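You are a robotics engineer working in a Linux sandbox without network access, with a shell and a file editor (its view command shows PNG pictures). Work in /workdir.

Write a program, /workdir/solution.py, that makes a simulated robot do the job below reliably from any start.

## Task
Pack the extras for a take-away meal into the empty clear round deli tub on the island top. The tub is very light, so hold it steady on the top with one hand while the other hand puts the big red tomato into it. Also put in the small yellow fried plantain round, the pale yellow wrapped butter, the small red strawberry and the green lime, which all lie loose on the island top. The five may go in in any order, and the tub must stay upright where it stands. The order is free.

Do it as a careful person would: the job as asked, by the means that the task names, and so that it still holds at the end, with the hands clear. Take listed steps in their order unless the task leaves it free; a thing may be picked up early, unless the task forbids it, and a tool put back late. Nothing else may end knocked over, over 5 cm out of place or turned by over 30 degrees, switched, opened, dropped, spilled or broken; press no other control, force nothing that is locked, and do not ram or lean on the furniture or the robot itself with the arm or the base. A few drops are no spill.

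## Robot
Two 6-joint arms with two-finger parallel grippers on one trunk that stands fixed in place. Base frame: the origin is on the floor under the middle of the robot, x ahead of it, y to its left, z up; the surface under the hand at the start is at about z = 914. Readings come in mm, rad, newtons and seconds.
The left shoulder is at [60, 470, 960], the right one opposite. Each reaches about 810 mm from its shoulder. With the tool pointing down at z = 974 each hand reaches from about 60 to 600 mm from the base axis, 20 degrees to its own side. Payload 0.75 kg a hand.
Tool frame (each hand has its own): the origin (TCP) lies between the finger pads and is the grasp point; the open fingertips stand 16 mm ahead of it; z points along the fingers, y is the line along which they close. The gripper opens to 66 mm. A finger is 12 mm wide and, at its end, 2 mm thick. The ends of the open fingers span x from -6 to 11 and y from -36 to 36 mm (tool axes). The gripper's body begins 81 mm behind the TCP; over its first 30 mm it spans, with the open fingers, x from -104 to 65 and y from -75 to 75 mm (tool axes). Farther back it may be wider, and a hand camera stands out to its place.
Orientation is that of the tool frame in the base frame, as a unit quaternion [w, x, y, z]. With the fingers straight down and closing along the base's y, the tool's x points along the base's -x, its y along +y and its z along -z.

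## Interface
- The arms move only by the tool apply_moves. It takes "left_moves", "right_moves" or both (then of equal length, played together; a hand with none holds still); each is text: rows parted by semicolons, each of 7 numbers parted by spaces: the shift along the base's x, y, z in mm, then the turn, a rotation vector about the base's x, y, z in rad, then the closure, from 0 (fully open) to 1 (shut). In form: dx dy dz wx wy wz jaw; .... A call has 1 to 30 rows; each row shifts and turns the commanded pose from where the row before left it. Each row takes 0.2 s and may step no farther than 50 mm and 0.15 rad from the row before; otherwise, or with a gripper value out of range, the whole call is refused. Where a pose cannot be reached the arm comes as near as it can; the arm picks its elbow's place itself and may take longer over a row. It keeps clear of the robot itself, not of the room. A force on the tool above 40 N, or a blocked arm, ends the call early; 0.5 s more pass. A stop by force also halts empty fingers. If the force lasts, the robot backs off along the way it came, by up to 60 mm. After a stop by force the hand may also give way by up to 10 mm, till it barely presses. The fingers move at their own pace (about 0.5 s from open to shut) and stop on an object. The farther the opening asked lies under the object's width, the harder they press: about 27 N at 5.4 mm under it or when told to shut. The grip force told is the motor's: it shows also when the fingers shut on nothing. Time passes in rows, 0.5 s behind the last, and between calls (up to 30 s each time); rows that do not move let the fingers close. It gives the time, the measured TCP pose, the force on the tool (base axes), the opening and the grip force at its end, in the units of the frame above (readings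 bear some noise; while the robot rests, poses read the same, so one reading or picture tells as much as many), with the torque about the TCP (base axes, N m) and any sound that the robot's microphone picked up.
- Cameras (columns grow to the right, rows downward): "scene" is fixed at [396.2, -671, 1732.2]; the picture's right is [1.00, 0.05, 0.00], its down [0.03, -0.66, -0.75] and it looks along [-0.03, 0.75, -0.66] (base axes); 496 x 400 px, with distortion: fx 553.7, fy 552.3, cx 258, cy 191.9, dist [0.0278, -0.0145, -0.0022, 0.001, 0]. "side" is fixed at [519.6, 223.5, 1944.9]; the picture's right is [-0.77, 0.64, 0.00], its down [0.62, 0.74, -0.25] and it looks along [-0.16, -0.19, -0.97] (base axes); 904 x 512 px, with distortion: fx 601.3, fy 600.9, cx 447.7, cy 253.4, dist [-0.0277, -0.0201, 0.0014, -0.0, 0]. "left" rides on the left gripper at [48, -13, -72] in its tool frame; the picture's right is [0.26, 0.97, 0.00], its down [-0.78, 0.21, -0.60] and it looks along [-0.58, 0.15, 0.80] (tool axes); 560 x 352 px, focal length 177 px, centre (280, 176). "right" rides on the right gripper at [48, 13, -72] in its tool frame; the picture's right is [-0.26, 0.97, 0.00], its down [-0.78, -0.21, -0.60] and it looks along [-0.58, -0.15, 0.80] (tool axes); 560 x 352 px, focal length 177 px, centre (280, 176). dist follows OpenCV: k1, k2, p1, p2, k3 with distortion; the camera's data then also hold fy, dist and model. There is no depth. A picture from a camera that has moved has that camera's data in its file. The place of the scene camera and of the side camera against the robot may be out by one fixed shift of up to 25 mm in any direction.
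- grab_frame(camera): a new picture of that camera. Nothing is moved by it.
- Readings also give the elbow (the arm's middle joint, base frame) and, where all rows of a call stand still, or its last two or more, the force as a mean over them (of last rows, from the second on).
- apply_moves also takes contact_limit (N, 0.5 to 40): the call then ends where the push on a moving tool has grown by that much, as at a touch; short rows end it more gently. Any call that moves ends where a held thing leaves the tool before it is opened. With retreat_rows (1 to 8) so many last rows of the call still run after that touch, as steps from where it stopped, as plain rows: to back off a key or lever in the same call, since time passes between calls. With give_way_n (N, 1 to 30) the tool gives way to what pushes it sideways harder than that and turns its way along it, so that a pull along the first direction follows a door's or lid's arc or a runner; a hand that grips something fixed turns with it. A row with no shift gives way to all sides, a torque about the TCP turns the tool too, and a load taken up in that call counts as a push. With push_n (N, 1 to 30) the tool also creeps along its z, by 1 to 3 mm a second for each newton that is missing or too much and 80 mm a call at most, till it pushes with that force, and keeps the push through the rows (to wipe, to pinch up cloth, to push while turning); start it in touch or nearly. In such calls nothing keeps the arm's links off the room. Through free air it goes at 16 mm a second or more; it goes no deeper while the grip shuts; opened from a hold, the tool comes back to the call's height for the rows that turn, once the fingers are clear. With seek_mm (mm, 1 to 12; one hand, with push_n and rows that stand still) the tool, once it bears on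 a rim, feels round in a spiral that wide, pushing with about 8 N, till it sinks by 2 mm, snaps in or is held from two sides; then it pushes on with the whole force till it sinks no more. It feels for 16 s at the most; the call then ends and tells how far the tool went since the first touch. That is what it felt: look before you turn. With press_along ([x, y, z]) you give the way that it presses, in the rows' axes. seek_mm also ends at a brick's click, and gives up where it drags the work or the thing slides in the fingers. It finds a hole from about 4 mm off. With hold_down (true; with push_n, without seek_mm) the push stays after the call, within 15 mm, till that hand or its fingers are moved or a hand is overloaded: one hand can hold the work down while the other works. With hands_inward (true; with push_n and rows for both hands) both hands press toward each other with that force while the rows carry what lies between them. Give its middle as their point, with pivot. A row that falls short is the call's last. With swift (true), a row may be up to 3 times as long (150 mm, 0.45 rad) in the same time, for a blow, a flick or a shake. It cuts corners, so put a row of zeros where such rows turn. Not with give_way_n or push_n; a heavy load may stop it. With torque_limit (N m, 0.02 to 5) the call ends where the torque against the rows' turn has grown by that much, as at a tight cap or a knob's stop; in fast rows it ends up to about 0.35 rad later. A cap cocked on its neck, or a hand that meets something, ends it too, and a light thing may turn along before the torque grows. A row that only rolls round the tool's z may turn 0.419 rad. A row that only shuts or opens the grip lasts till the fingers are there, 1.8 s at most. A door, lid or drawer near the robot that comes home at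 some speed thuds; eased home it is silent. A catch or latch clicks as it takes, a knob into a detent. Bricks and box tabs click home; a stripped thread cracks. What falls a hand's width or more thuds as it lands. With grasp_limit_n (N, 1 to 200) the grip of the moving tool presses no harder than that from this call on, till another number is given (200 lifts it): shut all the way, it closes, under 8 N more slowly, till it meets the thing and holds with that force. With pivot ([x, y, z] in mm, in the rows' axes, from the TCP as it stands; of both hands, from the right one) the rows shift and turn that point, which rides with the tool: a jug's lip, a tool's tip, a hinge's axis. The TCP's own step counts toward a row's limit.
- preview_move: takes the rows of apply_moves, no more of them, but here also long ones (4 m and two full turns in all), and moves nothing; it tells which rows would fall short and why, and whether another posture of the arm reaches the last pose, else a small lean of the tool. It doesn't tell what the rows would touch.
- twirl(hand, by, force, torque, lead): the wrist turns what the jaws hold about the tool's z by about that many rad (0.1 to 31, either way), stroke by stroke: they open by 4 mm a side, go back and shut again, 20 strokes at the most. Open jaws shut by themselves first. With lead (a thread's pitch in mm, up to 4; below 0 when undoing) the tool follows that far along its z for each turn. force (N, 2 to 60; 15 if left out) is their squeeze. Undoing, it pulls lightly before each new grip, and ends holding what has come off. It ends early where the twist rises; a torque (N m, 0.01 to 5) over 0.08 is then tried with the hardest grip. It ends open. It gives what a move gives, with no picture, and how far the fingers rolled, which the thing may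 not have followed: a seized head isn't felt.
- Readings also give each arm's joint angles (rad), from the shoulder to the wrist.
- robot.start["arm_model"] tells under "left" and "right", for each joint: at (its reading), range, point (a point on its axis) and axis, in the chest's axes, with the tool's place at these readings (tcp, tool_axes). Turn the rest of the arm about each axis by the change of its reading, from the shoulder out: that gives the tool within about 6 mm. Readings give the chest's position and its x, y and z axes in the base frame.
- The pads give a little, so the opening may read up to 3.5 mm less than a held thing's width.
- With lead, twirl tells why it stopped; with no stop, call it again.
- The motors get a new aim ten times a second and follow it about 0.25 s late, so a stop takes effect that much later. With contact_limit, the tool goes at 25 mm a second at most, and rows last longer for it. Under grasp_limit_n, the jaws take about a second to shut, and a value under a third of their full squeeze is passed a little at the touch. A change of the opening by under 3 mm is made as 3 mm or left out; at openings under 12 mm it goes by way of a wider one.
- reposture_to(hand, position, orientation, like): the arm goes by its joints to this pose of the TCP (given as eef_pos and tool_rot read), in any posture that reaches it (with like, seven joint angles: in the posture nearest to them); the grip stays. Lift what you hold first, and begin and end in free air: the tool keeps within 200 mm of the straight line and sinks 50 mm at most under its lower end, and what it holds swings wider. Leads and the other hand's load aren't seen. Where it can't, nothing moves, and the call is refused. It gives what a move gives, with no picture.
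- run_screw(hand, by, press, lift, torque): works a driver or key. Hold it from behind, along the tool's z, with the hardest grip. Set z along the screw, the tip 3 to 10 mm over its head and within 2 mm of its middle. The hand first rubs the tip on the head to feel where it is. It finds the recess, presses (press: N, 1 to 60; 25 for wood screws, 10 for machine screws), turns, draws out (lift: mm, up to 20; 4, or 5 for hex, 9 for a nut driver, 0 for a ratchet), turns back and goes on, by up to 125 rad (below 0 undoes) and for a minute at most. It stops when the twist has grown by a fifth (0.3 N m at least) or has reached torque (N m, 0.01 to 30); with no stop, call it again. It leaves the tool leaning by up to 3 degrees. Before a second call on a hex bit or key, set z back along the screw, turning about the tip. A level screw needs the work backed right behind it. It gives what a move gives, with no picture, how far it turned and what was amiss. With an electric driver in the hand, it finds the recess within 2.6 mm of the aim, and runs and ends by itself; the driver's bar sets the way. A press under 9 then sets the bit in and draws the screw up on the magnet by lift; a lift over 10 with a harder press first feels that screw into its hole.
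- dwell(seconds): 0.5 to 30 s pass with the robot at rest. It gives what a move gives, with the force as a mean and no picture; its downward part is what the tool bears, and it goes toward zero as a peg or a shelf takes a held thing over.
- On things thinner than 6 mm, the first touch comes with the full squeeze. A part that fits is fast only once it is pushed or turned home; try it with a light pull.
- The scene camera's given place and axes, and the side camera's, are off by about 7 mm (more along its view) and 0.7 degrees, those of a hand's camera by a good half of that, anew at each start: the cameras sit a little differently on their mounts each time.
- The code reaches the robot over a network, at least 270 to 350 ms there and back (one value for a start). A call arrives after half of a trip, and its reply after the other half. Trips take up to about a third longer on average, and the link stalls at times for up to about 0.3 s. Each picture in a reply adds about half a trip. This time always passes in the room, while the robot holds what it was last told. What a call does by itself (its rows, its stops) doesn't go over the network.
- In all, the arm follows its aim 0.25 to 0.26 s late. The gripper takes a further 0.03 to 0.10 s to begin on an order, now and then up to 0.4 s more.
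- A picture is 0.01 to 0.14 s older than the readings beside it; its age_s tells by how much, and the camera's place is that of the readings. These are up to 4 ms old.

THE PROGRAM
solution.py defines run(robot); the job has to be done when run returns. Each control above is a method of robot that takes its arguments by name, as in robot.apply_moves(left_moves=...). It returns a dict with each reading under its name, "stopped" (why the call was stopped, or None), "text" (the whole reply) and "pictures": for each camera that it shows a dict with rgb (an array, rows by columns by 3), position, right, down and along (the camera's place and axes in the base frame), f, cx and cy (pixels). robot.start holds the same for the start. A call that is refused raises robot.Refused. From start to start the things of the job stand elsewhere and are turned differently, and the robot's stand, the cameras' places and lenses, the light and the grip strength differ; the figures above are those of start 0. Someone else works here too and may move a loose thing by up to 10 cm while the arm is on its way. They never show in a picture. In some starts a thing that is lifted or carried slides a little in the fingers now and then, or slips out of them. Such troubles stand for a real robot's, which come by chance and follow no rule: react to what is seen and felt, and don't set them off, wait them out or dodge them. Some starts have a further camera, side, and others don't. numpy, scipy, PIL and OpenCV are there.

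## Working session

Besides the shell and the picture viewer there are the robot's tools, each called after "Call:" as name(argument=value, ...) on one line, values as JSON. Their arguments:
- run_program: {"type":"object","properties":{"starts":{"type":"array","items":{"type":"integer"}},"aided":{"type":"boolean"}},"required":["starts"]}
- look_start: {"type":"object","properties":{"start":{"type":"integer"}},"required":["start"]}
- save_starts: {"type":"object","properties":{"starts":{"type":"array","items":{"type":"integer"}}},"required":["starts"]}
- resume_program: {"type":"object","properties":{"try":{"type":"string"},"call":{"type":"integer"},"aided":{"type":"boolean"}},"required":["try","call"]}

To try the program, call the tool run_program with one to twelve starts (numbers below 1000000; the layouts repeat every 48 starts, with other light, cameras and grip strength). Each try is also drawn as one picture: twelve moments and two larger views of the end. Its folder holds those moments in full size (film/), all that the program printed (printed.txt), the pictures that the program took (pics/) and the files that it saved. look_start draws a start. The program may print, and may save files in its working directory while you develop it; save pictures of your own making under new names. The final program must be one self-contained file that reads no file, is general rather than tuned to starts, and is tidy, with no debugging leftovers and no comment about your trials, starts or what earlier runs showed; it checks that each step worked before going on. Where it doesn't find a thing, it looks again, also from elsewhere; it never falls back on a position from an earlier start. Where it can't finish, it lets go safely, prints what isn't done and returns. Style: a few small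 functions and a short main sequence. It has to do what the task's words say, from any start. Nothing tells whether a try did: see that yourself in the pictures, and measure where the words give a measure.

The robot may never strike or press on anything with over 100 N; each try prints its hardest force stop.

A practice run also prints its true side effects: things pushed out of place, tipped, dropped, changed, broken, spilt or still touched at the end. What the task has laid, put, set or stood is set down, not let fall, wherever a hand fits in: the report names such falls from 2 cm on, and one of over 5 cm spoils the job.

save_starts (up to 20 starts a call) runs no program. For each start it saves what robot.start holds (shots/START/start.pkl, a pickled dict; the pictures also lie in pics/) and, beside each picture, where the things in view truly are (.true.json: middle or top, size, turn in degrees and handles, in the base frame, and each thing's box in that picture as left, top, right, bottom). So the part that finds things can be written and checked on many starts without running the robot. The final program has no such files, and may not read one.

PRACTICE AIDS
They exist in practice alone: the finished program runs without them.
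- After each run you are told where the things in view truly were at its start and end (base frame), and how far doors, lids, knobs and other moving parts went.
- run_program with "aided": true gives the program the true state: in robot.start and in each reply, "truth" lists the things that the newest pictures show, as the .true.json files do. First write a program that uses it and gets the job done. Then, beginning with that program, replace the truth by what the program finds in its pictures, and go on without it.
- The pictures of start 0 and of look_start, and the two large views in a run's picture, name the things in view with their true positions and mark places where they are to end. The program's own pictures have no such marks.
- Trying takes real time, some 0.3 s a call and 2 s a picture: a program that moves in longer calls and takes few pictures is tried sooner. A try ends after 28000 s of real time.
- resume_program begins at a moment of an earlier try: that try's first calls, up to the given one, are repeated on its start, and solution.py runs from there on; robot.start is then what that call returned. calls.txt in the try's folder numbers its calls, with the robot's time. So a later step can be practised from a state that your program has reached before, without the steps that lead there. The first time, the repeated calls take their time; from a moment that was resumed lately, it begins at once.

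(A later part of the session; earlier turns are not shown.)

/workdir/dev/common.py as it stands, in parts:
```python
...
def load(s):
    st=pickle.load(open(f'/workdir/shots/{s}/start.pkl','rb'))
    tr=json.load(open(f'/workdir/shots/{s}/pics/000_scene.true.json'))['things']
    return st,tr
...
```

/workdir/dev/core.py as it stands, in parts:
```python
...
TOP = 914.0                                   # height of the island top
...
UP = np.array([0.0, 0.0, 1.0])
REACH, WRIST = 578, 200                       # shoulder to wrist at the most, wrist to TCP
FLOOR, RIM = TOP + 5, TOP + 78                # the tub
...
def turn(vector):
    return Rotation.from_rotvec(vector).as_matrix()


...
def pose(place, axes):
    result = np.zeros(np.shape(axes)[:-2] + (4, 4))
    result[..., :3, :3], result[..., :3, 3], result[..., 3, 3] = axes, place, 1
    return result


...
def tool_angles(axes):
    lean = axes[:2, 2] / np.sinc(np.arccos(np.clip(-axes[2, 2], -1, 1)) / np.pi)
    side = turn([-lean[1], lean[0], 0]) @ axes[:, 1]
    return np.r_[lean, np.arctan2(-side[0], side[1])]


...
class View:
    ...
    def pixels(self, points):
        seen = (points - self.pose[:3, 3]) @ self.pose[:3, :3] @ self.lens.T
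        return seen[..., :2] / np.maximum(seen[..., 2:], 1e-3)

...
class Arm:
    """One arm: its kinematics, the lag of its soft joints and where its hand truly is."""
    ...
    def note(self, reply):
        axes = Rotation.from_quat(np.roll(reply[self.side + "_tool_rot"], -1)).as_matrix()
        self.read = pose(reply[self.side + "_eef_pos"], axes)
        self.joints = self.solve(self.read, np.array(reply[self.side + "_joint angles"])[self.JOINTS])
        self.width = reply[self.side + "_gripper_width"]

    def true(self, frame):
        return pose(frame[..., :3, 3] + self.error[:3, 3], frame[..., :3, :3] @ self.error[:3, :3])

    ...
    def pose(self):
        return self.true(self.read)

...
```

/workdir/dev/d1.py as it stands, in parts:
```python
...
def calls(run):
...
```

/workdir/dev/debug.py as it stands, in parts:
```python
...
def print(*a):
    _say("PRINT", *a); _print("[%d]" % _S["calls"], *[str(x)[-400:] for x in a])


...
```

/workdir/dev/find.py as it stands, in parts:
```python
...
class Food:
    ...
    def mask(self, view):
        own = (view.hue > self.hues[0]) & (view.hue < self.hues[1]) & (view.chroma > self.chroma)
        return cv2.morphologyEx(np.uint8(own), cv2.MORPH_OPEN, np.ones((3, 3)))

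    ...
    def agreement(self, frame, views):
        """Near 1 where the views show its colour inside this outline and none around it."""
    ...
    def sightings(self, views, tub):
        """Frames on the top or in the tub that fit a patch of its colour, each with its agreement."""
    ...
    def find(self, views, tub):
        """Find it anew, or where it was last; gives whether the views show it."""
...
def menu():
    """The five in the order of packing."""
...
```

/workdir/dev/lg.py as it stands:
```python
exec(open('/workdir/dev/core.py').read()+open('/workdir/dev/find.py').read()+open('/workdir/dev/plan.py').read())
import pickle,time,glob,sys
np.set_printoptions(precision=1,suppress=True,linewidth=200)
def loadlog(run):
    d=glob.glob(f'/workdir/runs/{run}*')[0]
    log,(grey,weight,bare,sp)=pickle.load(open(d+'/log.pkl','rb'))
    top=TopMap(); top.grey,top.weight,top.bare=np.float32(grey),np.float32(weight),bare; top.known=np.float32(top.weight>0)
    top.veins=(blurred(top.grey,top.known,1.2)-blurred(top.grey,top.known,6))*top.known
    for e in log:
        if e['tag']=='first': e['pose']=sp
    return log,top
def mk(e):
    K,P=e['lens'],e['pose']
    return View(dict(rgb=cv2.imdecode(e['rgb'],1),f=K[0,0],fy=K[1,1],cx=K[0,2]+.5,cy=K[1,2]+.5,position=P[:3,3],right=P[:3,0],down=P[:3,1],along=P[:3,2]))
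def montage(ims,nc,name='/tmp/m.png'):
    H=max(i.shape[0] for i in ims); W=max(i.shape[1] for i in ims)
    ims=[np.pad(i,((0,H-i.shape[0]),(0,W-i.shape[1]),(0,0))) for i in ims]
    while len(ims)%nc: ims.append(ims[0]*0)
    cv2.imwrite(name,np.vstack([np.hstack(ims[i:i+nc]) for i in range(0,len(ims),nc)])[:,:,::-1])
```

Call:
run_program(starts=[8,20], aided=true)

```text
start 8: the program ran to its end; ended at 347 s after 206 calls; force stops 0; side effects: none; picture: runs/018_start8/film.png
truly, at the start (base frame, mm): empty deli tub middle [518.0, 38.0, 953.0], turned 122.0 degrees; tomato middle [425.0, 186.0, 938.0], turned 141.0 degrees; fried plantain round middle [399.0, -55.0, 928.0], turned -70.0 degrees; wrapped butter middle [474.0, -172.0, 945.0], turned 54.0 degrees; hulled strawberry middle [640.0, -236.0, 927.0], turned -99.0 degrees; lime middle [392.0, -313.0, 933.0], turned -39.0 degrees; kitchen timer start button middle [616.0, 631.0, 948.0], slid to -0.0 (shut 0.0, open 3.0); kitchen timer dial middle [630.0, 668.0, 954.0], turned to 0.0 degrees (shut 0.0, open 270.0); lunch box drawer middle [473.0, -115.0, 768.0], slid to 0.0 (shut 0.0, open 298.0)
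truly, at the end (base frame, mm): empty deli tub middle [524.0, 26.0, 953.0], turned 125.0 degrees; tomato middle [507.0, 31.0, 948.0], turned 80.0 degrees; fried plantain round middle [518.0, 53.0, 986.0], turned 83.0 degrees; wrapped butter middle [539.0, 11.0, 990.0], turned 103.0 degrees; hulled strawberry middle [543.0, 10.0, 933.0], turned -135.0 degrees; lime middle [495.0, 18.0, 992.0], turned -150.0 degrees; lid middle [598.0, -625.0, 1032.0], turned 180.0 degrees; yogurt tub middle [598.0, -625.0, 974.0], turned 180.0 degrees; lid middle [683.0, -543.0, 1113.0], turned -170.0 degrees; kitchen scale tare button middle [644.0, 305.0, 933.0], slid to -0.0 (shut 0.0, open 2.0); kitchen timer start button middle [616.0, 631.0, 948.0], slid to -0.0 (shut 0.0, open 3.0); oil bottle middle [683.0, -543.0, 1016.0], turned -170.0 degrees
truly, parts that move: kitchen timer start button slides from 0 (shut) to 3 (open) mm: -0 at the start, -0 to -0 on the way, -0 at the end; kitchen timer dial turns from 0 (shut) to 270 (open) degrees: 0 at the start, 0 to 0 on the way, 0 at the end; lunch box drawer slides from 0 (shut) to 298 (open) mm: 0 at the start, 0 to 0 on the way, 0 at the end; kitchen scale tare button slides from 0 (shut) to 2 (open) mm: -0 at the start, -0 to -0 on the way, -0 at the end; probe thermometer on button slides from 0 (shut) to 3 (open) mm: -0 at the start, -0 to -0 on the way, -0 at the end

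start 20: the program ran to its end; ended at 366 s after 218 calls; force stops 0; side effects: none; picture: runs/018_start20/film.png
truly, at the start (base frame, mm): empty deli tub middle [584.0, 32.0, 953.0], turned -118.0 degrees; tomato middle [387.0, 107.0, 938.0], turned 15.0 degrees; fried plantain round middle [526.0, -81.0, 928.0], turned -164.0 degrees; wrapped butter middle [426.0, -318.0, 945.0], turned 127.0 degrees; hulled strawberry middle [701.0, -197.0, 927.0], turned -132.0 degrees; lime middle [479.0, -208.0, 933.0], turned -21.0 degrees
truly, at the end (base frame, mm): empty deli tub middle [584.0, 22.0, 953.0], turned -113.0 degrees; tomato middle [572.0, 14.0, 946.0], turned -44.0 degrees; fried plantain round middle [560.0, 5.0, 986.0], turned -146.0 degrees; wrapped butter middle [599.0, 7.0, 996.0], turned -104.0 degrees; hulled strawberry middle [608.0, 8.0, 931.0], turned 143.0 degrees; lime middle [576.0, 48.0, 984.0], turned 38.0 degrees; lid middle [648.0, -575.0, 1032.0], turned 180.0 degrees; yogurt tub middle [648.0, -575.0, 974.0], turned 180.0 degrees
truly, parts that move: kitchen scale tare button slides from 0 (shut) to 2 (open) mm: -0 at the start, -0 to -0 on the way, -0 at the end; lunch box drawer slides from 0 (shut) to 298 (open) mm: 0 at the start, 0 to 0 on the way, 0 at the end; probe thermometer on button slides from 0 (shut) to 3 (open) mm: -0 at the start, -0 to -0 on the way, -0 at the end; linen top drawer slides from 0 (shut) to 298 (open) mm: -0 at the start, -0 to -0 on the way, -0 at the end
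[154] Setback: the lime is not seen in the tub
[198] Setback: the plantain is not seen in the tub
```

```bash
cd /workdir; for r in 018_start8 018_start20; do grep -v -e "look left" -e "look right" -e "moved err" -e " jaw " -e "^.* -- " runs/$r/log.txt | cut -c1-250 | grep -e lowered -e "IN" -e PRINT -e between -e STOP -e NOT -e ==; done; ls runs/018_start8/film
```

```text
[  0   0s] == survey
[ 15  24s] == pack strawberry
[ 20  37s]    between 0.91
[ 22  40s]    lowered right [ 120.7 -272.3   22.5] ang [24.  0.  0.] err [-0.8  0.7  2.3] [-0.1  0.7 -0.2] F 19
[ 31  56s]    lowered right [-161.     0.    28.1] ang [23.  0. -0.] err [-1.3  0.7  2.2] [ 1.1 -0.3  0.5] F 11 load [-158.8    1.1   16.7] true [-157.    1.   18.]
[ 42  74s]    between 0.91
[ 45  77s]    lowered left [-154.5    1.4   21. ] ang [-1.  0.  0.] err [0.7 0.2 0.3] [0.  0.1 0.4] F 18
[ 55  96s]    lowered left [ 15.5 -19.9  53.7] ang [ 22. -24. -40.] err [ 1.5  1.6 -1.2] [-0.5 -0.1  0.1] F 20 load [ 19.3 -21.3  43.7] true [ 18. -21.  47.]
[ 62 102s] tub [516.  35.] err [-2. -3.] tilt 0 | stra IN[ 22. -19.  16.]true[ 21. -15.  19.] | toma e[-1. -5. -0.] | butt e[-3. -0. -5.] | lime e[ 0. -1.  1.] | plan e[-1. -3. -0.]
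[ 62 102s] == pack tomato
[ 67 111s]    between 0.91
[ 70 115s]    lowered left [-89.9 146.9  35.7] ang [-0. -0.  0.] err [0.4 0.3 0.1] [-0.4 -0.6 -0.1] F 10
[ 82 137s]    lowered right [ 50.3 -19.9  81.5] ang [  13.   57. -112.] err [-1.6  0.5  1.1] [ 1.3 -2.  -2.6] F 16
[ 90 151s]    lowered left [-6.3 16.  81.4] ang [ 17. -19. -58.] err [-0.5 -1.6  0.5] [-0.1  0.1 -0.4] F 17 load [-4.3 11.8 72.1] true [-5. 19. 70.]
[104 172s] tub [516.  32.] err [-2. -3.] tilt 0 | stra IN[ 22. -19.  16.]true[ 21. -18.  19.] | toma IN[-12.  -0.  36.]true[-15.   1.  34.] | butt e[-3. -0. -5.] | lime e[ 0. -1.  1.] | plan e[-1. -3. -0.]
[104 172s] == pack butter
[109 182s]    between 0.91
[112 186s]    lowered right [ -42.2 -205.1   28.6] ang [ 0.  0. 54.] err [ 0.1 -0.  -0.1] [-0.1  0.2  0.1] F 15
[123 202s]    lowered right [ 24.3 -10.4  86. ] ang [38. 29. 63.] err [-0.1  1.1 -0.2] [ 0.  -0.4  0.6] F 15 load [ 23.1 -10.7  86.2] true [ 15. -10.  88.]
[130 209s] tub [523.  26.] err [-3. -3.] tilt 0 | stra IN[ 22. -19.  16.]true[ 20. -18.  19.] | toma IN[-12.  -0.  36.]true[-16.   5.  34.] | butt IN[21. -8. 72.]true[ 14. -14.  76.] | lime e[ 0. -1.  1.] | plan e[-1. -3. -0.]
[130 209s] == pack lime
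[135 219s]    between 0.91
[138 222s]    lowered right [-128.9 -340.    27.9] ang [-0. -0.  0.] err [-0.1  0.8  0.4] [0.1 0.1 0.1] F 9
[150 249s]    lowered right [-30.9 -11.6  85.8] ang [  32.   21. -151.] err [-0.8  0.3  5.7] [-15.  -13.6  25.8] F 14 load [-27.6  -8.4  85.8] true [-31.  -5.  83.]
[158 262s] tub [523.  25.] err [-2. -2.] tilt 0 | stra IN[ 22. -19.  16.]true[ 21. -17.  19.] | toma IN[-12.  -0.  36.]true[-16.   5.  34.] | butt IN[19. -8. 76.]true[ 17. -13.  76.] | lime IN[-24. -11.  81.]true[-28.  -8.  79.] | plan e[-1. -3. -0.]
[158 262s] == pack plantain
[165 276s]    between 0.91
[168 280s]    lowered left [-126.9  -81.7   24. ] ang [ 19. -13. -35.] err [1.4 0.5 2.4] [0.7 0.  0.4] F 22
[179 300s]    lowered left [-10.8  34.2  85.8] ang [ 14. -22. 111.] err [ 0.4 -0.4  0.9] [-0.4 -0.8  0. ] F 27 load [-7.8 29.5 79.4] true [-10.  29.  82.]
[187 312s] tub [520.  24.] err [-4. -2.] tilt 0 | stra IN[ 22. -19.  16.]true[ 19. -16.  19.] | toma IN[-12.  -0.  36.]true[-17.   5.  34.] | butt IN[12. -4. 82.]true[ 15. -15.  76.] | lime IN[-26.  -7.  82.]true[-29.  -8.  78.] | plan IN[-3. 26. 74.
[187 312s] == free_hands
[191 321s] == survey
[206 346s] tub [522.  23.] err [-2. -3.] tilt 0 | stra IN[ 22. -19.  16.]true[ 19. -16.  19.] | toma IN[-12.  -0.  36.]true[-17.   5.  34.] | butt IN[12. -4. 82.]true[ 15. -15.  76.] | lime IN[-26.  -7.  82.]true[-29.  -8.  78.] | plan IN[-3. 26. 74.
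[  0   0s] == survey
[ 15  25s] == pack strawberry
[ 20  40s]    between 0.86
[ 23  44s]    lowered right [ 114.9 -230.7   21.4] ang [42. 12. 15.] err [ 1.  -0.8 -0. ] [-0.1 -0.  -0.2] F 22
[ 32  60s]    lowered right [-184.7  -28.1   23.6] ang [43. -0. -0.] err [0.3 0.4 2. ] [-0.1  0.  -0.4] F 16 load [-180.7  -27.8   16.5] true [-180.  -28.   20.]
[ 43  79s]    between 0.91
[ 46  83s]    lowered left [-178.9  -29.    22.3] ang [ 14.  -4. -14.] err [-0.6 -0.8 -2.6] [ 0.7  0.5 -0.1] F 4
[ 57 101s]    lowered left [15.4 -9.2 73. ] ang [ 40. -31. -39.] err [ 1.5  1.8 -1.2] [ 0.2 -0.  -0.1] F 16 load [ 23.5 -12.4  61.5] true [ 23. -12.  64.]
[ 64 108s] tub [585.  31.] err [ 2. -1.] tilt 0 | stra IN[11.  1. 31.]true[25. -7. 19.] | toma e[ 0. -3.  0.] | butt e[-0. -1. -5.] | lime e[ 1. -1.  1.] | plan e[ 2. -3. -0.]
[ 64 108s] == pack tomato
[ 69 118s]    between 0.91
[ 72 122s]    lowered left [-195.7   73.3   36.1] ang [-0. -0.  0.] err [-0.1 -0.2  1.2] [ 0.2  0.1 -0.1] F 11
[ 84 144s]    lowered right [ 37.4 -39.   81. ] ang [38. 49. 43.] err [-0.8  1.3 -1.8] [0.  0.3 0.1] F 27
[ 93 160s]    lowered left [-17.1  20.2  88.4] ang [ 22. -35. -55.] err [-1.2 -2.   0.6] [-0.3 -0.4 -0.2] F 4 load [-15.   13.   80.5] true [-5. 18. 80.]
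[105 175s] tub [580.  24.] err [ 2. -1.] tilt 0 | stra IN[11.  1. 31.]true[ 25. -12.  17.] | toma IN[-10.  -9.  33.]true[-10.  -9.  32.] | butt e[-0. -1. -5.] | lime e[ 1. -1.  1.] | plan e[ 2. -3. -0.]
[105 175s] == pack butter
[110 186s]    between 0.83
[113 191s]    lowered right [-150.9 -346.    28.5] ang [  0.  -0. -54.] err [ 1.  -1.   1.6] [ 0.1 -0.2 -0.3] F 9
[123 209s]    lowered right [ 18.6 -19.   88.8] ang [48. 33. 46.] err [1.4 0.1 1.4] [ 0.2 -0.8  0.2] F 30 load [ 20.4 -19.   88.4] true [ 15. -18.  92.]
[130 217s] tub [586.  19.] err [ 2. -2.] tilt 0 | stra IN[11.  1. 31.]true[ 24. -14.  17.] | toma IN[-10.  -9.  33.]true[-12.  -8.  32.] | butt IN[ 17. -21.  86.]true[ 12. -24.  85.] | lime e[ 1. -1.  1.] | plan e[ 2. -3. -0.]
[130 217s] == pack lime
[135 227s]    between 0.91
[138 231s]    lowered right [-103.2 -228.4   28. ] ang [1. 0. 0.] err [ 0.1 -0.3  0.7] [-0.3  0.3  0. ] F 13
[147 246s]    lowered right [-29.6  11.8  89.9] ang [51. 25. 17.] err [ 1.5 -0.1 23.2] [ 0.6 -0.7 -0.1] F 19 load [-22.6  14.7 107.6] true [-23.  12. 106.]
[154 255s] PRINT Setback: the lime is not seen in the tub
[154 255s] == free_hands
[158 264s] == survey
[173 290s] tub [590.  19.] err [ 6. -3.] tilt 0 | stra IN[11.  1. 31.]true[ 24. -14.  17.] | toma IN[-10.  -9.  33.]true[-12.  -9.  32.] | butt IN[17. -8. 75.]true[ 15. -15.  82.] | lime IN[-13.  27.  72.]true[-9. 26. 70.] | plan e[ 2. -2. -1.]
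[173 290s] == pack plantain
[178 303s]    between 0.90
[181 308s]    lowered right [ -63.  -102.6   24. ] ang [20.  4. 11.] err [0.1 0.3 0.7] [ 0.2 -0.4 -0. ] F 20
[191 323s]    lowered right [-32.1 -16.5  89.4] ang [42. 25. 29.] err [-0.3  1.6 -0.4] [ 0.4 -0.3  0.4] F 26 load [-28.5 -12.5  85.7] true [-28. -13.  85.]
[198 331s] PRINT Setback: the plantain is not seen in the tub
[198 331s] == free_hands
[203 341s] == survey
[218 366s] tub [587.  18.] err [ 3. -4.] tilt 0 | stra IN[11.  1. 31.]true[ 24. -14.  17.] | toma IN[-10.  -9.  33.]true[-12.  -8.  32.] | butt IN[16. -8. 77.]true[ 15. -15.  82.] | lime IN[-10.  28.  72.]true[-8. 26. 70.] | plan IN[-25. -16.  76.]tr
00_0s.png
01_18s.png
02_50s.png
03_72s.png
04_89s.png
05_109s.png
06_148s.png
07_180s.png
08_211s.png
09_249s.png
10_312s.png
11_347s.png
```

View /workdir/runs/018_start20/film.png

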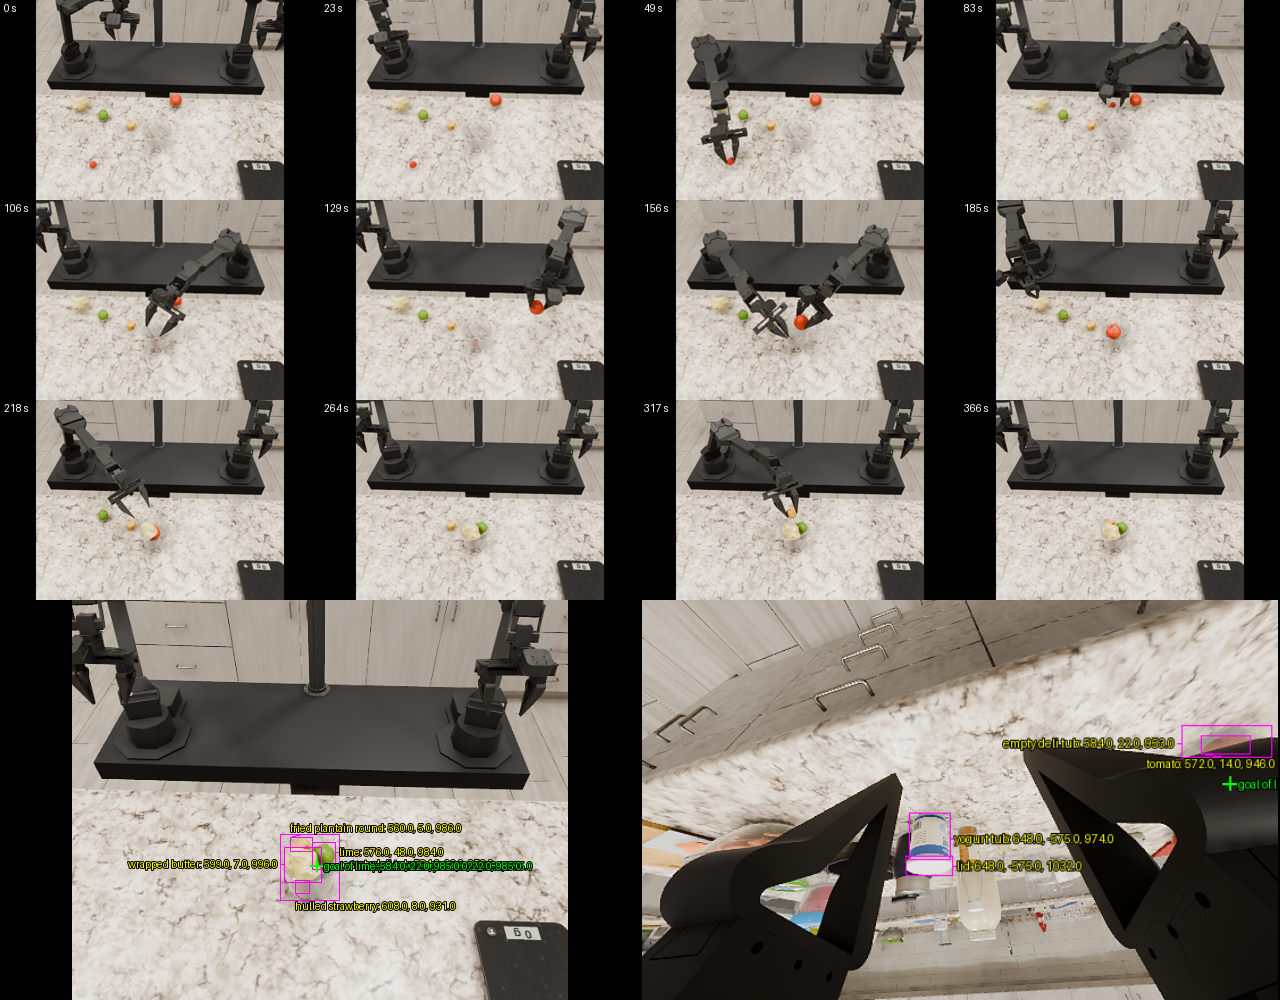

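```bash
cd /workdir; python3 - <<'E'
import json,cv2
d=json.load(open('shots/20/pics/000_scene.true.json'))
print({k:(v if k!='things' else '...') for k,v in d.items()})
print([t for t in d['things'] if 'tub' in t['name'] or 'goal' in str(t)])
im=cv2.imread('runs/018_start20/film.png'); a=im[820:920,100:560]
b=cv2.imread('runs/018_start8/film.png')[800:920,100:560]
import numpy as np
cv2.imwrite('/tmp/m.png',cv2.resize(np.vstack([a,b]),None,fx=3.5,fy=3.5,interpolation=cv2.INTER_CUBIC))
E
```

```text
{'time_s': 0.0, 'things': '...'}
[{'name': 'empty deli tub', 'centre': [584.0, 32.0, 953.0], 'size': [112.0, 112.0, 78.0], 'yaw': -118.0, 'tilt': 0, 'foot_top_z': [914.0, 992.0], 'box': [213, 234, 272, 300]}]
```

View /tmp/m.png

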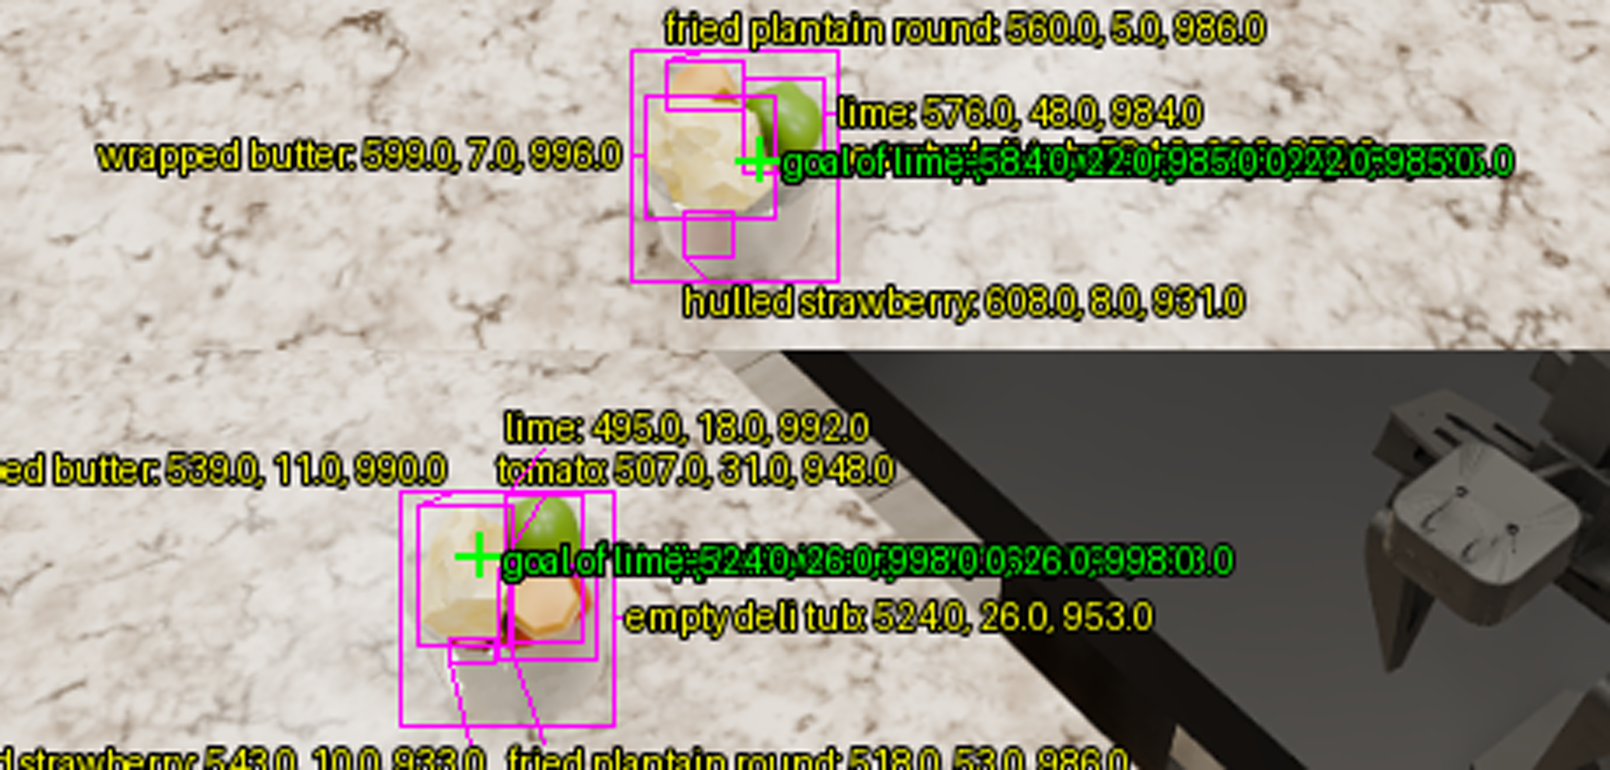

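```bash
cd /workdir; cat > dev/w.sh <<'E'
#!/bin/sh
# w.sh RUN from to
awk -v a=$2 -v b=$3 '{split($0,x,/[][ ]+/); if (x[2]>=a && x[2]<=b) print}' /workdir/runs/$1/log.txt | cut -c1-${4:-230}
E
chmod +x dev/w.sh; dev/w.sh 018_start8 139 152; dev/w.sh 018_start20 140 154; python3 - <<'E'
import pickle,numpy as np
for run,rng in (('018_start8',range(139,151)),('018_start20',range(141,150))):
    start,C=pickle.load(open(f'/workdir/runs/{run}/calls.pkl','rb'))
    print(start['arm_model']['right']['range'])
    for i in rng:
        n,k,r,T=C[i]; print(i+1,n,r.get('right_eef_pos'),r.get('right_joint angles'),r.get('right_contact_force'),T['lime']['centre'],T['deli tub']['centre'],T['butter']['centre'])
E
```

```text
[139 225s]    jaw right 0.0 -> 40.7 6.0
[140 226s]      moved err [1.3 0.7 0.5] slack [ 0.4  0.  -1.   0.4  1.   0.6]
[140 226s] -- put_in right 
[143 235s]    look right jump [-3.9  5.9 -0.3] [-4.3  1.  -1.1]
[144 235s]    tub moved 2.2 [-1. -2.] tilt (0, 122.0, [526.0, 29.0, 953.0]) ['4.7/4.7', '1.9/4.1']
[145 239s]      moved err [-0.5 -1.1 -4.4] slack [-1.  1.  1.  1. -1.  1.]
[146 241s]      moved err [ 1.7 -0.5  8.3] slack [-0.4  0.   1.  -1.  -1.   1. ]
[147 243s]      moved err [0.5 1.5 1. ] slack [-0.6  0.   1.   0.8 -1.   1. ]
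[148 245s]      moved err [0.1 1.3 7.2] slack [-0.8  0.   1.  -0.6 -1.   1. ]
[149 247s]      moved err [-0.4  0.6  6.6] slack [-0.7  0.   1.  -1.  -1.   1. ]
[150 249s]      moved err [-0.8  0.3  5.7] slack [-0.8  0.   1.  -1.  -1.   1. ]
[150 249s]    lowered right [-30.9 -11.6  85.8] ang [  32.   21. -151.] err [-0.8  0.3  5.7] [-15.  -13.6  25.8] F 14 load [-27.6  -8.4  85.8] true [-31.  -5.  83.]
[151 250s]    jaw right 45.5 -> 44.8 0.0
[152 252s]      moved err [ -2.3  -2.6 -14.8] slack [-0.8  0.  -1.   1.   1.  -0.6]
[140 235s]      moved err [ 0.5  0.2 -1.8] slack [ 0.   0.  -1.  -0.3  1.   0.6]
[140 235s] -- put_in right 
[143 240s]    look right jump [-3.5  6.5  1.3] [-1.6 -0.1 -1.1]
[144 240s]    tub moved 0.0 [ 2. -2.] tilt (0, -113.0, [584.0, 21.0, 953.0]) ['3.7/5.0', '5.4/5.4']
[145 244s]      moved err [ -2.   -3.2 -14.2] slack [-0.6  1.   1.   1.   1.   1. ]
[146 245s]      moved err [ 1.3  0.2 10.3] slack [-0.8  0.   1.  -1.  -1.   1. ]
[147 246s]    lowered right [-29.6  11.8  89.9] ang [51. 25. 17.] err [ 1.5 -0.1 23.2] [ 0.6 -0.7 -0.1] F 19 load [-22.6  14.7 107.6] true [-23.  12. 106.]
[148 248s]    jaw right 46.7 -> 46.7 0.0
[149 250s]      moved err [-0.1  0.4  9.7] slack [-0.7  0.  -1.   1.   1.  -1. ]
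[151 254s] -- check_packed right lime
[153 255s]    look right jump [-0.3 -2.3 -1.7] [0.3 0.8 0.2]
[154 255s]    tub moved 1.0 [ 1. -3.] tilt (0, -113.0, [584.0, 22.0, 953.0]) ['5.5/5.5', '3.7/4.7']
[154 255s] PRINT Setback: the lime is not seen in the tub
[154 255s] == free_hands
[[-3.05433, 3.05433], [-1.81514, 1.22173], [0.0, 0.0], [0.03491, 3.10669], [-3.05433, 3.05433], [-1.8326, 2.19911], [-3.05433, 3.05433]]
140 apply_moves [393.2, -307.6, 967.7] [0.426, 0.106, 0.0, 1.752, 0.054, 1.325, 0.438] [-6.4, -1.7, -5.8] [393.0, -311.0, 958.0] [526.0, 29.0, 953.0] [540.0, 15.0, 990.0]
141 apply_moves [391.8, -308.9, 1057.9] [0.424, 0.061, 0.0, 1.506, 0.052, 1.62, 0.454] [-0.5, 0.7, -8.4] [391.0, -312.0, 1049.0] [526.0, 29.0, 953.0] [540.0, 15.0, 990.0]
142 apply_moves [489.1, 19.6, 1059.7] [0.939, 0.646, 0.0, 0.782, -0.339, 1.038, 3.058] [-14.3, -20.4, -7.4] [491.0, 29.0, 1052.0] [526.0, 29.0, 953.0] [540.0, 15.0, 990.0]
143 grab_frame None None None [491.0, 30.0, 1053.0] [526.0, 29.0, 953.0] [540.0, 15.0, 990.0]
144 grab_frame None None None [491.0, 30.0, 1053.0] [526.0, 29.0, 953.0] [540.0, 15.0, 990.0]
145 apply_moves [496.6, 12.7, 1024.4] [0.883, 0.661, 0.0, 0.838, -0.183, 0.998, 3.058] [-5.3, -5.2, 0.4] [498.0, 22.0, 1014.0] [526.0, 29.0, 953.0] [541.0, 15.0, 990.0]
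146 apply_moves [498.8, 13.4, 1025.1] [0.885, 0.661, 0.0, 0.841, -0.199, 0.983, 3.058] [7.4, 10.3, 6.4] [500.0, 23.0, 1015.0] [527.0, 29.0, 953.0] [542.0, 16.0, 990.0]
147 apply_moves [497.6, 15.4, 1008.8] [0.883, 0.663, 0.0, 0.892, -0.19, 0.932, 3.058] [9.1, 12.7, 6.8] [499.0, 25.0, 999.0] [528.0, 29.0, 953.0] [543.0, 15.0, 989.0]
148 apply_moves [497.2, 15.2, 1008.0] [0.885, 0.656, 0.0, 0.908, -0.194, 0.918, 3.063] [13.8, 16.2, 11.8] [498.0, 25.0, 998.0] [528.0, 29.0, 953.0] [542.0, 15.0, 988.0]
149 apply_moves [496.7, 14.5, 1007.4] [0.887, 0.649, 0.0, 0.927, -0.204, 0.904, 3.068] [12.2, 16.5, 15.1] [498.0, 24.0, 998.0] [528.0, 29.0, 953.0] [542.0, 15.0, 988.0]
150 apply_moves [496.3, 14.2, 1006.5] [0.885, 0.639, 0.0, 0.949, -0.202, 0.88, 3.067] [3.6, 6.7, 11.3] [497.0, 24.0, 997.0] [528.0, 29.0, 953.0] [542.0, 15.0, 989.0]
151 apply_moves [497.9, 12.9, 1008.9] [0.883, 0.635, 0.0, 0.953, -0.208, 0.874, 3.068] [10.5, 13.4, 15.7] [499.0, 20.0, 992.0] [527.0, 29.0, 953.0] [543.0, 15.0, 990.0]
[[-3.05433, 3.05433], [-1.81514, 1.22173], [0.0, 0.0], [0.03491, 3.10669], [-3.05433, 3.05433], [-1.8326, 2.19911], [-3.05433, 3.05433]]
142 apply_moves [558.6, 37.6, 1064.9] [0.885, 0.756, 0.0, 0.726, -0.511, 0.712, 0.745] [-11.7, -14.2, -2.9] [561.0, 44.0, 1060.0] [584.0, 21.0, 953.0] [596.0, -3.0, 999.0]
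143 grab_frame None None None [561.0, 45.0, 1061.0] [584.0, 21.0, 953.0] [596.0, -3.0, 999.0]
144 grab_frame None None None [562.0, 45.0, 1062.0] [584.0, 21.0, 953.0] [596.0, -3.0, 999.0]
145 apply_moves [555.9, 23.4, 1015.8] [0.878, 0.752, 0.0, 0.836, -0.527, 0.723, 0.813] [8.7, 10.4, 2.9] [558.0, 29.0, 1010.0] [584.0, 21.0, 953.0] [596.0, -3.0, 999.0]
146 apply_moves [559.2, 26.8, 1019.3] [0.878, 0.752, 0.0, 0.848, -0.564, 0.674, 0.853] [14.8, 18.7, 4.1] [561.0, 33.0, 1014.0] [584.0, 21.0, 953.0] [596.0, -3.0, 999.0]
147 apply_moves [559.4, 26.5, 1025.2] [0.878, 0.752, 0.0, 0.827, -0.548, 0.695, 0.834] [-10.0, -13.4, -8.7] [561.0, 33.0, 1020.0] [584.0, 21.0, 953.0] [596.0, -3.0, 999.0]
148 apply_moves [560.2, 27.1, 1026.1] [0.878, 0.752, 0.0, 0.829, -0.557, 0.688, 0.85] [11.7, 15.6, 5.2] [575.0, 48.0, 984.0] [584.0, 22.0, 953.0] [599.0, 8.0, 996.0]
149 apply_moves [560.1, 27.5, 1060.8] [0.876, 0.752, 0.0, 0.719, -0.494, 0.768, 0.757] [-12.8, -16.0, -8.7] [575.0, 48.0, 984.0] [584.0, 22.0, 953.0] [599.0, 7.0, 996.0]
150 apply_moves [559.4, 27.1, 1066.3] [0.876, 0.717, 0.0, 0.787, -0.531, 0.698, 0.799] [21.6, 27.4, 5.7] [575.0, 48.0, 984.0] [584.0, 22.0, 953.0] [599.0, 7.0, 996.0]
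```

```bash
cd /workdir/dev; cat > v2.py <<'E'
# v2.py RUN call call ... : views with the believed outlines
exec(open('lg.py').read())
log,top=loadlog(sys.argv[1]); ims=[]
for e in log:
    if str(e['call']) in sys.argv[2:]:
        v=mk(e); im=v.rgb.copy()
        for f in menu():
            t=e['truth'].get(f.name)
            if t:
                fr=pose(t['centre'],np.eye(3)); print(e['call'],e['tag'],f.name,'agree at truth %.2f'%f.agreement(fr,[v]))
            m=f.mask(v); cs=cv2.findContours(m,cv2.RETR_LIST,cv2.CHAIN_APPROX_NONE)[0]
            cv2.drawContours(im,cs,-1,{'strawberry':(255,0,255),'tomato':(255,0,255),'butter':(0,0,255),'lime':(0,255,255),'plantain':(0,0,0)}[f.name],1)
        c=np.int32(v.pixels(np.r_[e['tub'],RIM-10])); r=60 if e['tag']=='scene' else 110
        ims.append(cv2.resize(cv2.getRectSubPix(im,(2*r,2*r),(float(c[0]),float(c[1]))),(440,440)))
montage(ims,4)
E
python3 v2.py 018_start20 153 154 197 198 | grep -e lime -e plant
```

```text
153 right lime agree at truth 0.70
153 right plantain agree at truth 0.00
154 scene lime agree at truth 0.77
154 scene plantain agree at truth 0.81
197 right lime agree at truth 0.50
197 right plantain agree at truth 0.62
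198 scene lime agree at truth 0.77
198 scene plantain agree at truth 0.60
```

View /tmp/m.png

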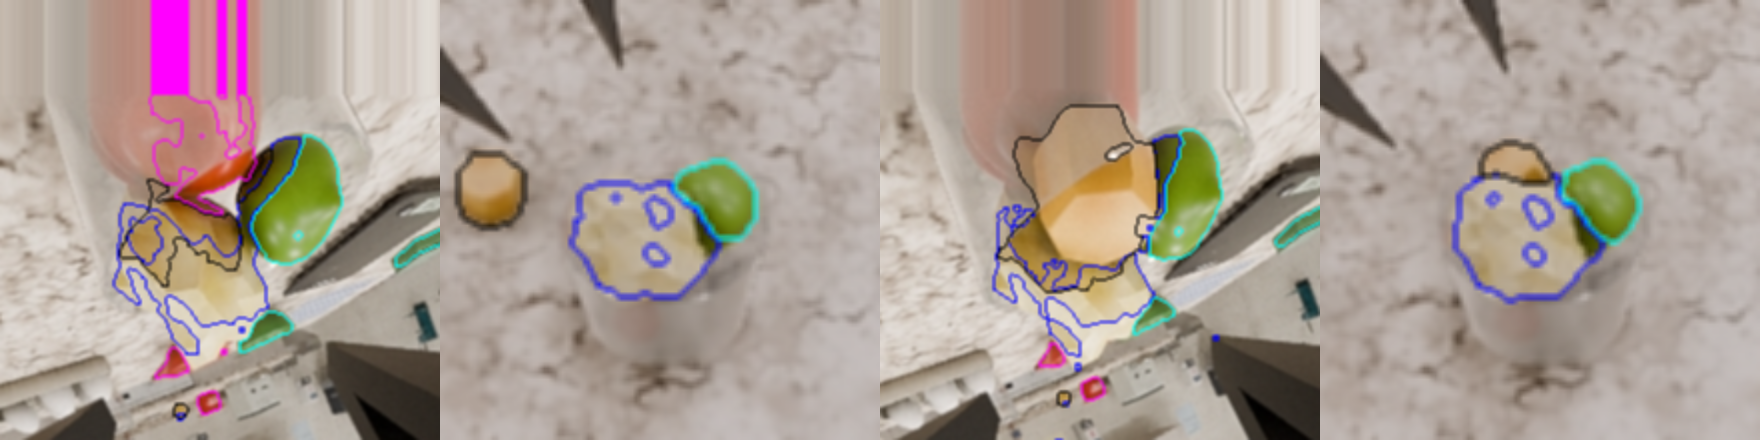

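```bash
cd /workdir/dev; cat > q6.py <<'E'
exec(open('lg.py').read())
log,top=loadlog('018_start20')
for calls,name in (((153,154),'lime'),((197,198),'plantain')):
    es=[e for e in log if e['call'] in calls]; views=[mk(e) for e in es]; e=es[-1]; tub=e['tub']
    f={f.name:f for f in menu()}[name]; f.frame,f.packed=e['foods'][name]
    print('prior',f.frame[:3,3]-[*tub,TOP],f.agreement(f.frame,views),'true',np.array(e['truth'][name]['centre'])-[*tub,TOP])
    for fr,a in f.sightings(views,tub): print(fr[:3,3]-[*tub,TOP],round(a,2))
    print(f.find(views,tub),f.frame[:3,3]-[*tub,TOP],f.agreement(f.frame,views))
start,C=pickle.load(open('/workdir/runs/018_start8/calls.pkl','rb'))
class R: pass
r=R(); r.start=start
for side in('left','right'):
  arm=Arm(r,side)
  for n,k,rep,T in C[::9]:
    if side+'_moves' in k:
        arm.note(rep); fr=arm.read[None]
        wrist = fr[:, :3, 3] - WRIST * fr[:, :3, 2] - arm.shoulder
        span = np.linalg.norm(wrist, axis=1)
        sd = np.cross(UP, wrist) / np.hypot(*wrist.T[:2])[:, None]
        forearm = (turn(sd * np.arccos(np.minimum(span / 606, 1))[:, None]) @ wrist[..., None])[..., 0] / span[:, None]
        hinge = np.cross(forearm, fr[:, :3, 2])
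        roll = np.arctan2((hinge * fr[:, :3, 0]).sum(1), (hinge * fr[:, :3, 1]).sum(1))
        print(side,'roll %.2f joint %.2f  az-yaw %.2f'%(roll[0],arm.joints[5],np.arctan2(wrist[0,1],wrist[0,0])-tool_angles(arm.read[:3,:3])[2]))
E
python3 q6.py
```

```text
prior [-21.8  15.3  95.7] 0.23567822696381163 true [-11.  29.  70.]
[-22.9  18.6  80. ] 0.59
[235.6 582.4  20. ] 0.47
[-50.6  29.3  20. ] 0.83
[-36.3  29.7  40. ] 0.36
[-22.   30.1  60. ] 0.51
[-7.8 30.5 80. ] 0.82
True [-48.9  28.4  20. ] 0.8333333333333334
prior [-27.9 -13.3  69.5] 0.5812623334215368 true [-27. -15.  72.]
[-26.9 -25.   75. ] 0.6
[-77.  -21.3  15. ] 0.75
[-32.5 -16.3  75. ] 0.66
True [-73.3 -21.6  15. ] 0.6917766164846556
left roll -1.01 joint 1.01  az-yaw -1.02
left roll -0.09 joint 0.08  az-yaw -0.11
left roll -0.72 joint 0.72  az-yaw -0.72
left roll 0.25 joint -0.25  az-yaw 0.23
left roll -2.74 joint 2.74  az-yaw -2.74
left roll -2.67 joint 2.67  az-yaw -2.69
left roll -0.28 joint 0.28  az-yaw -0.28
left roll -0.31 joint 0.31  az-yaw -0.32
right roll 0.48 joint 0.48  az-yaw 0.45
right roll 1.19 joint 1.19  az-yaw 1.18
right roll 0.29 joint 0.29  az-yaw 0.30
right roll 2.18 joint 2.17  az-yaw 2.64
right roll 2.27 joint 2.27  az-yaw 2.64
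right roll -0.19 joint -0.19  az-yaw -0.23
right roll 0.44 joint 0.44  az-yaw 0.45
right roll 3.06 joint 3.05  az-yaw 3.01
right roll 3.03 joint 3.03  az-yaw 2.99
```

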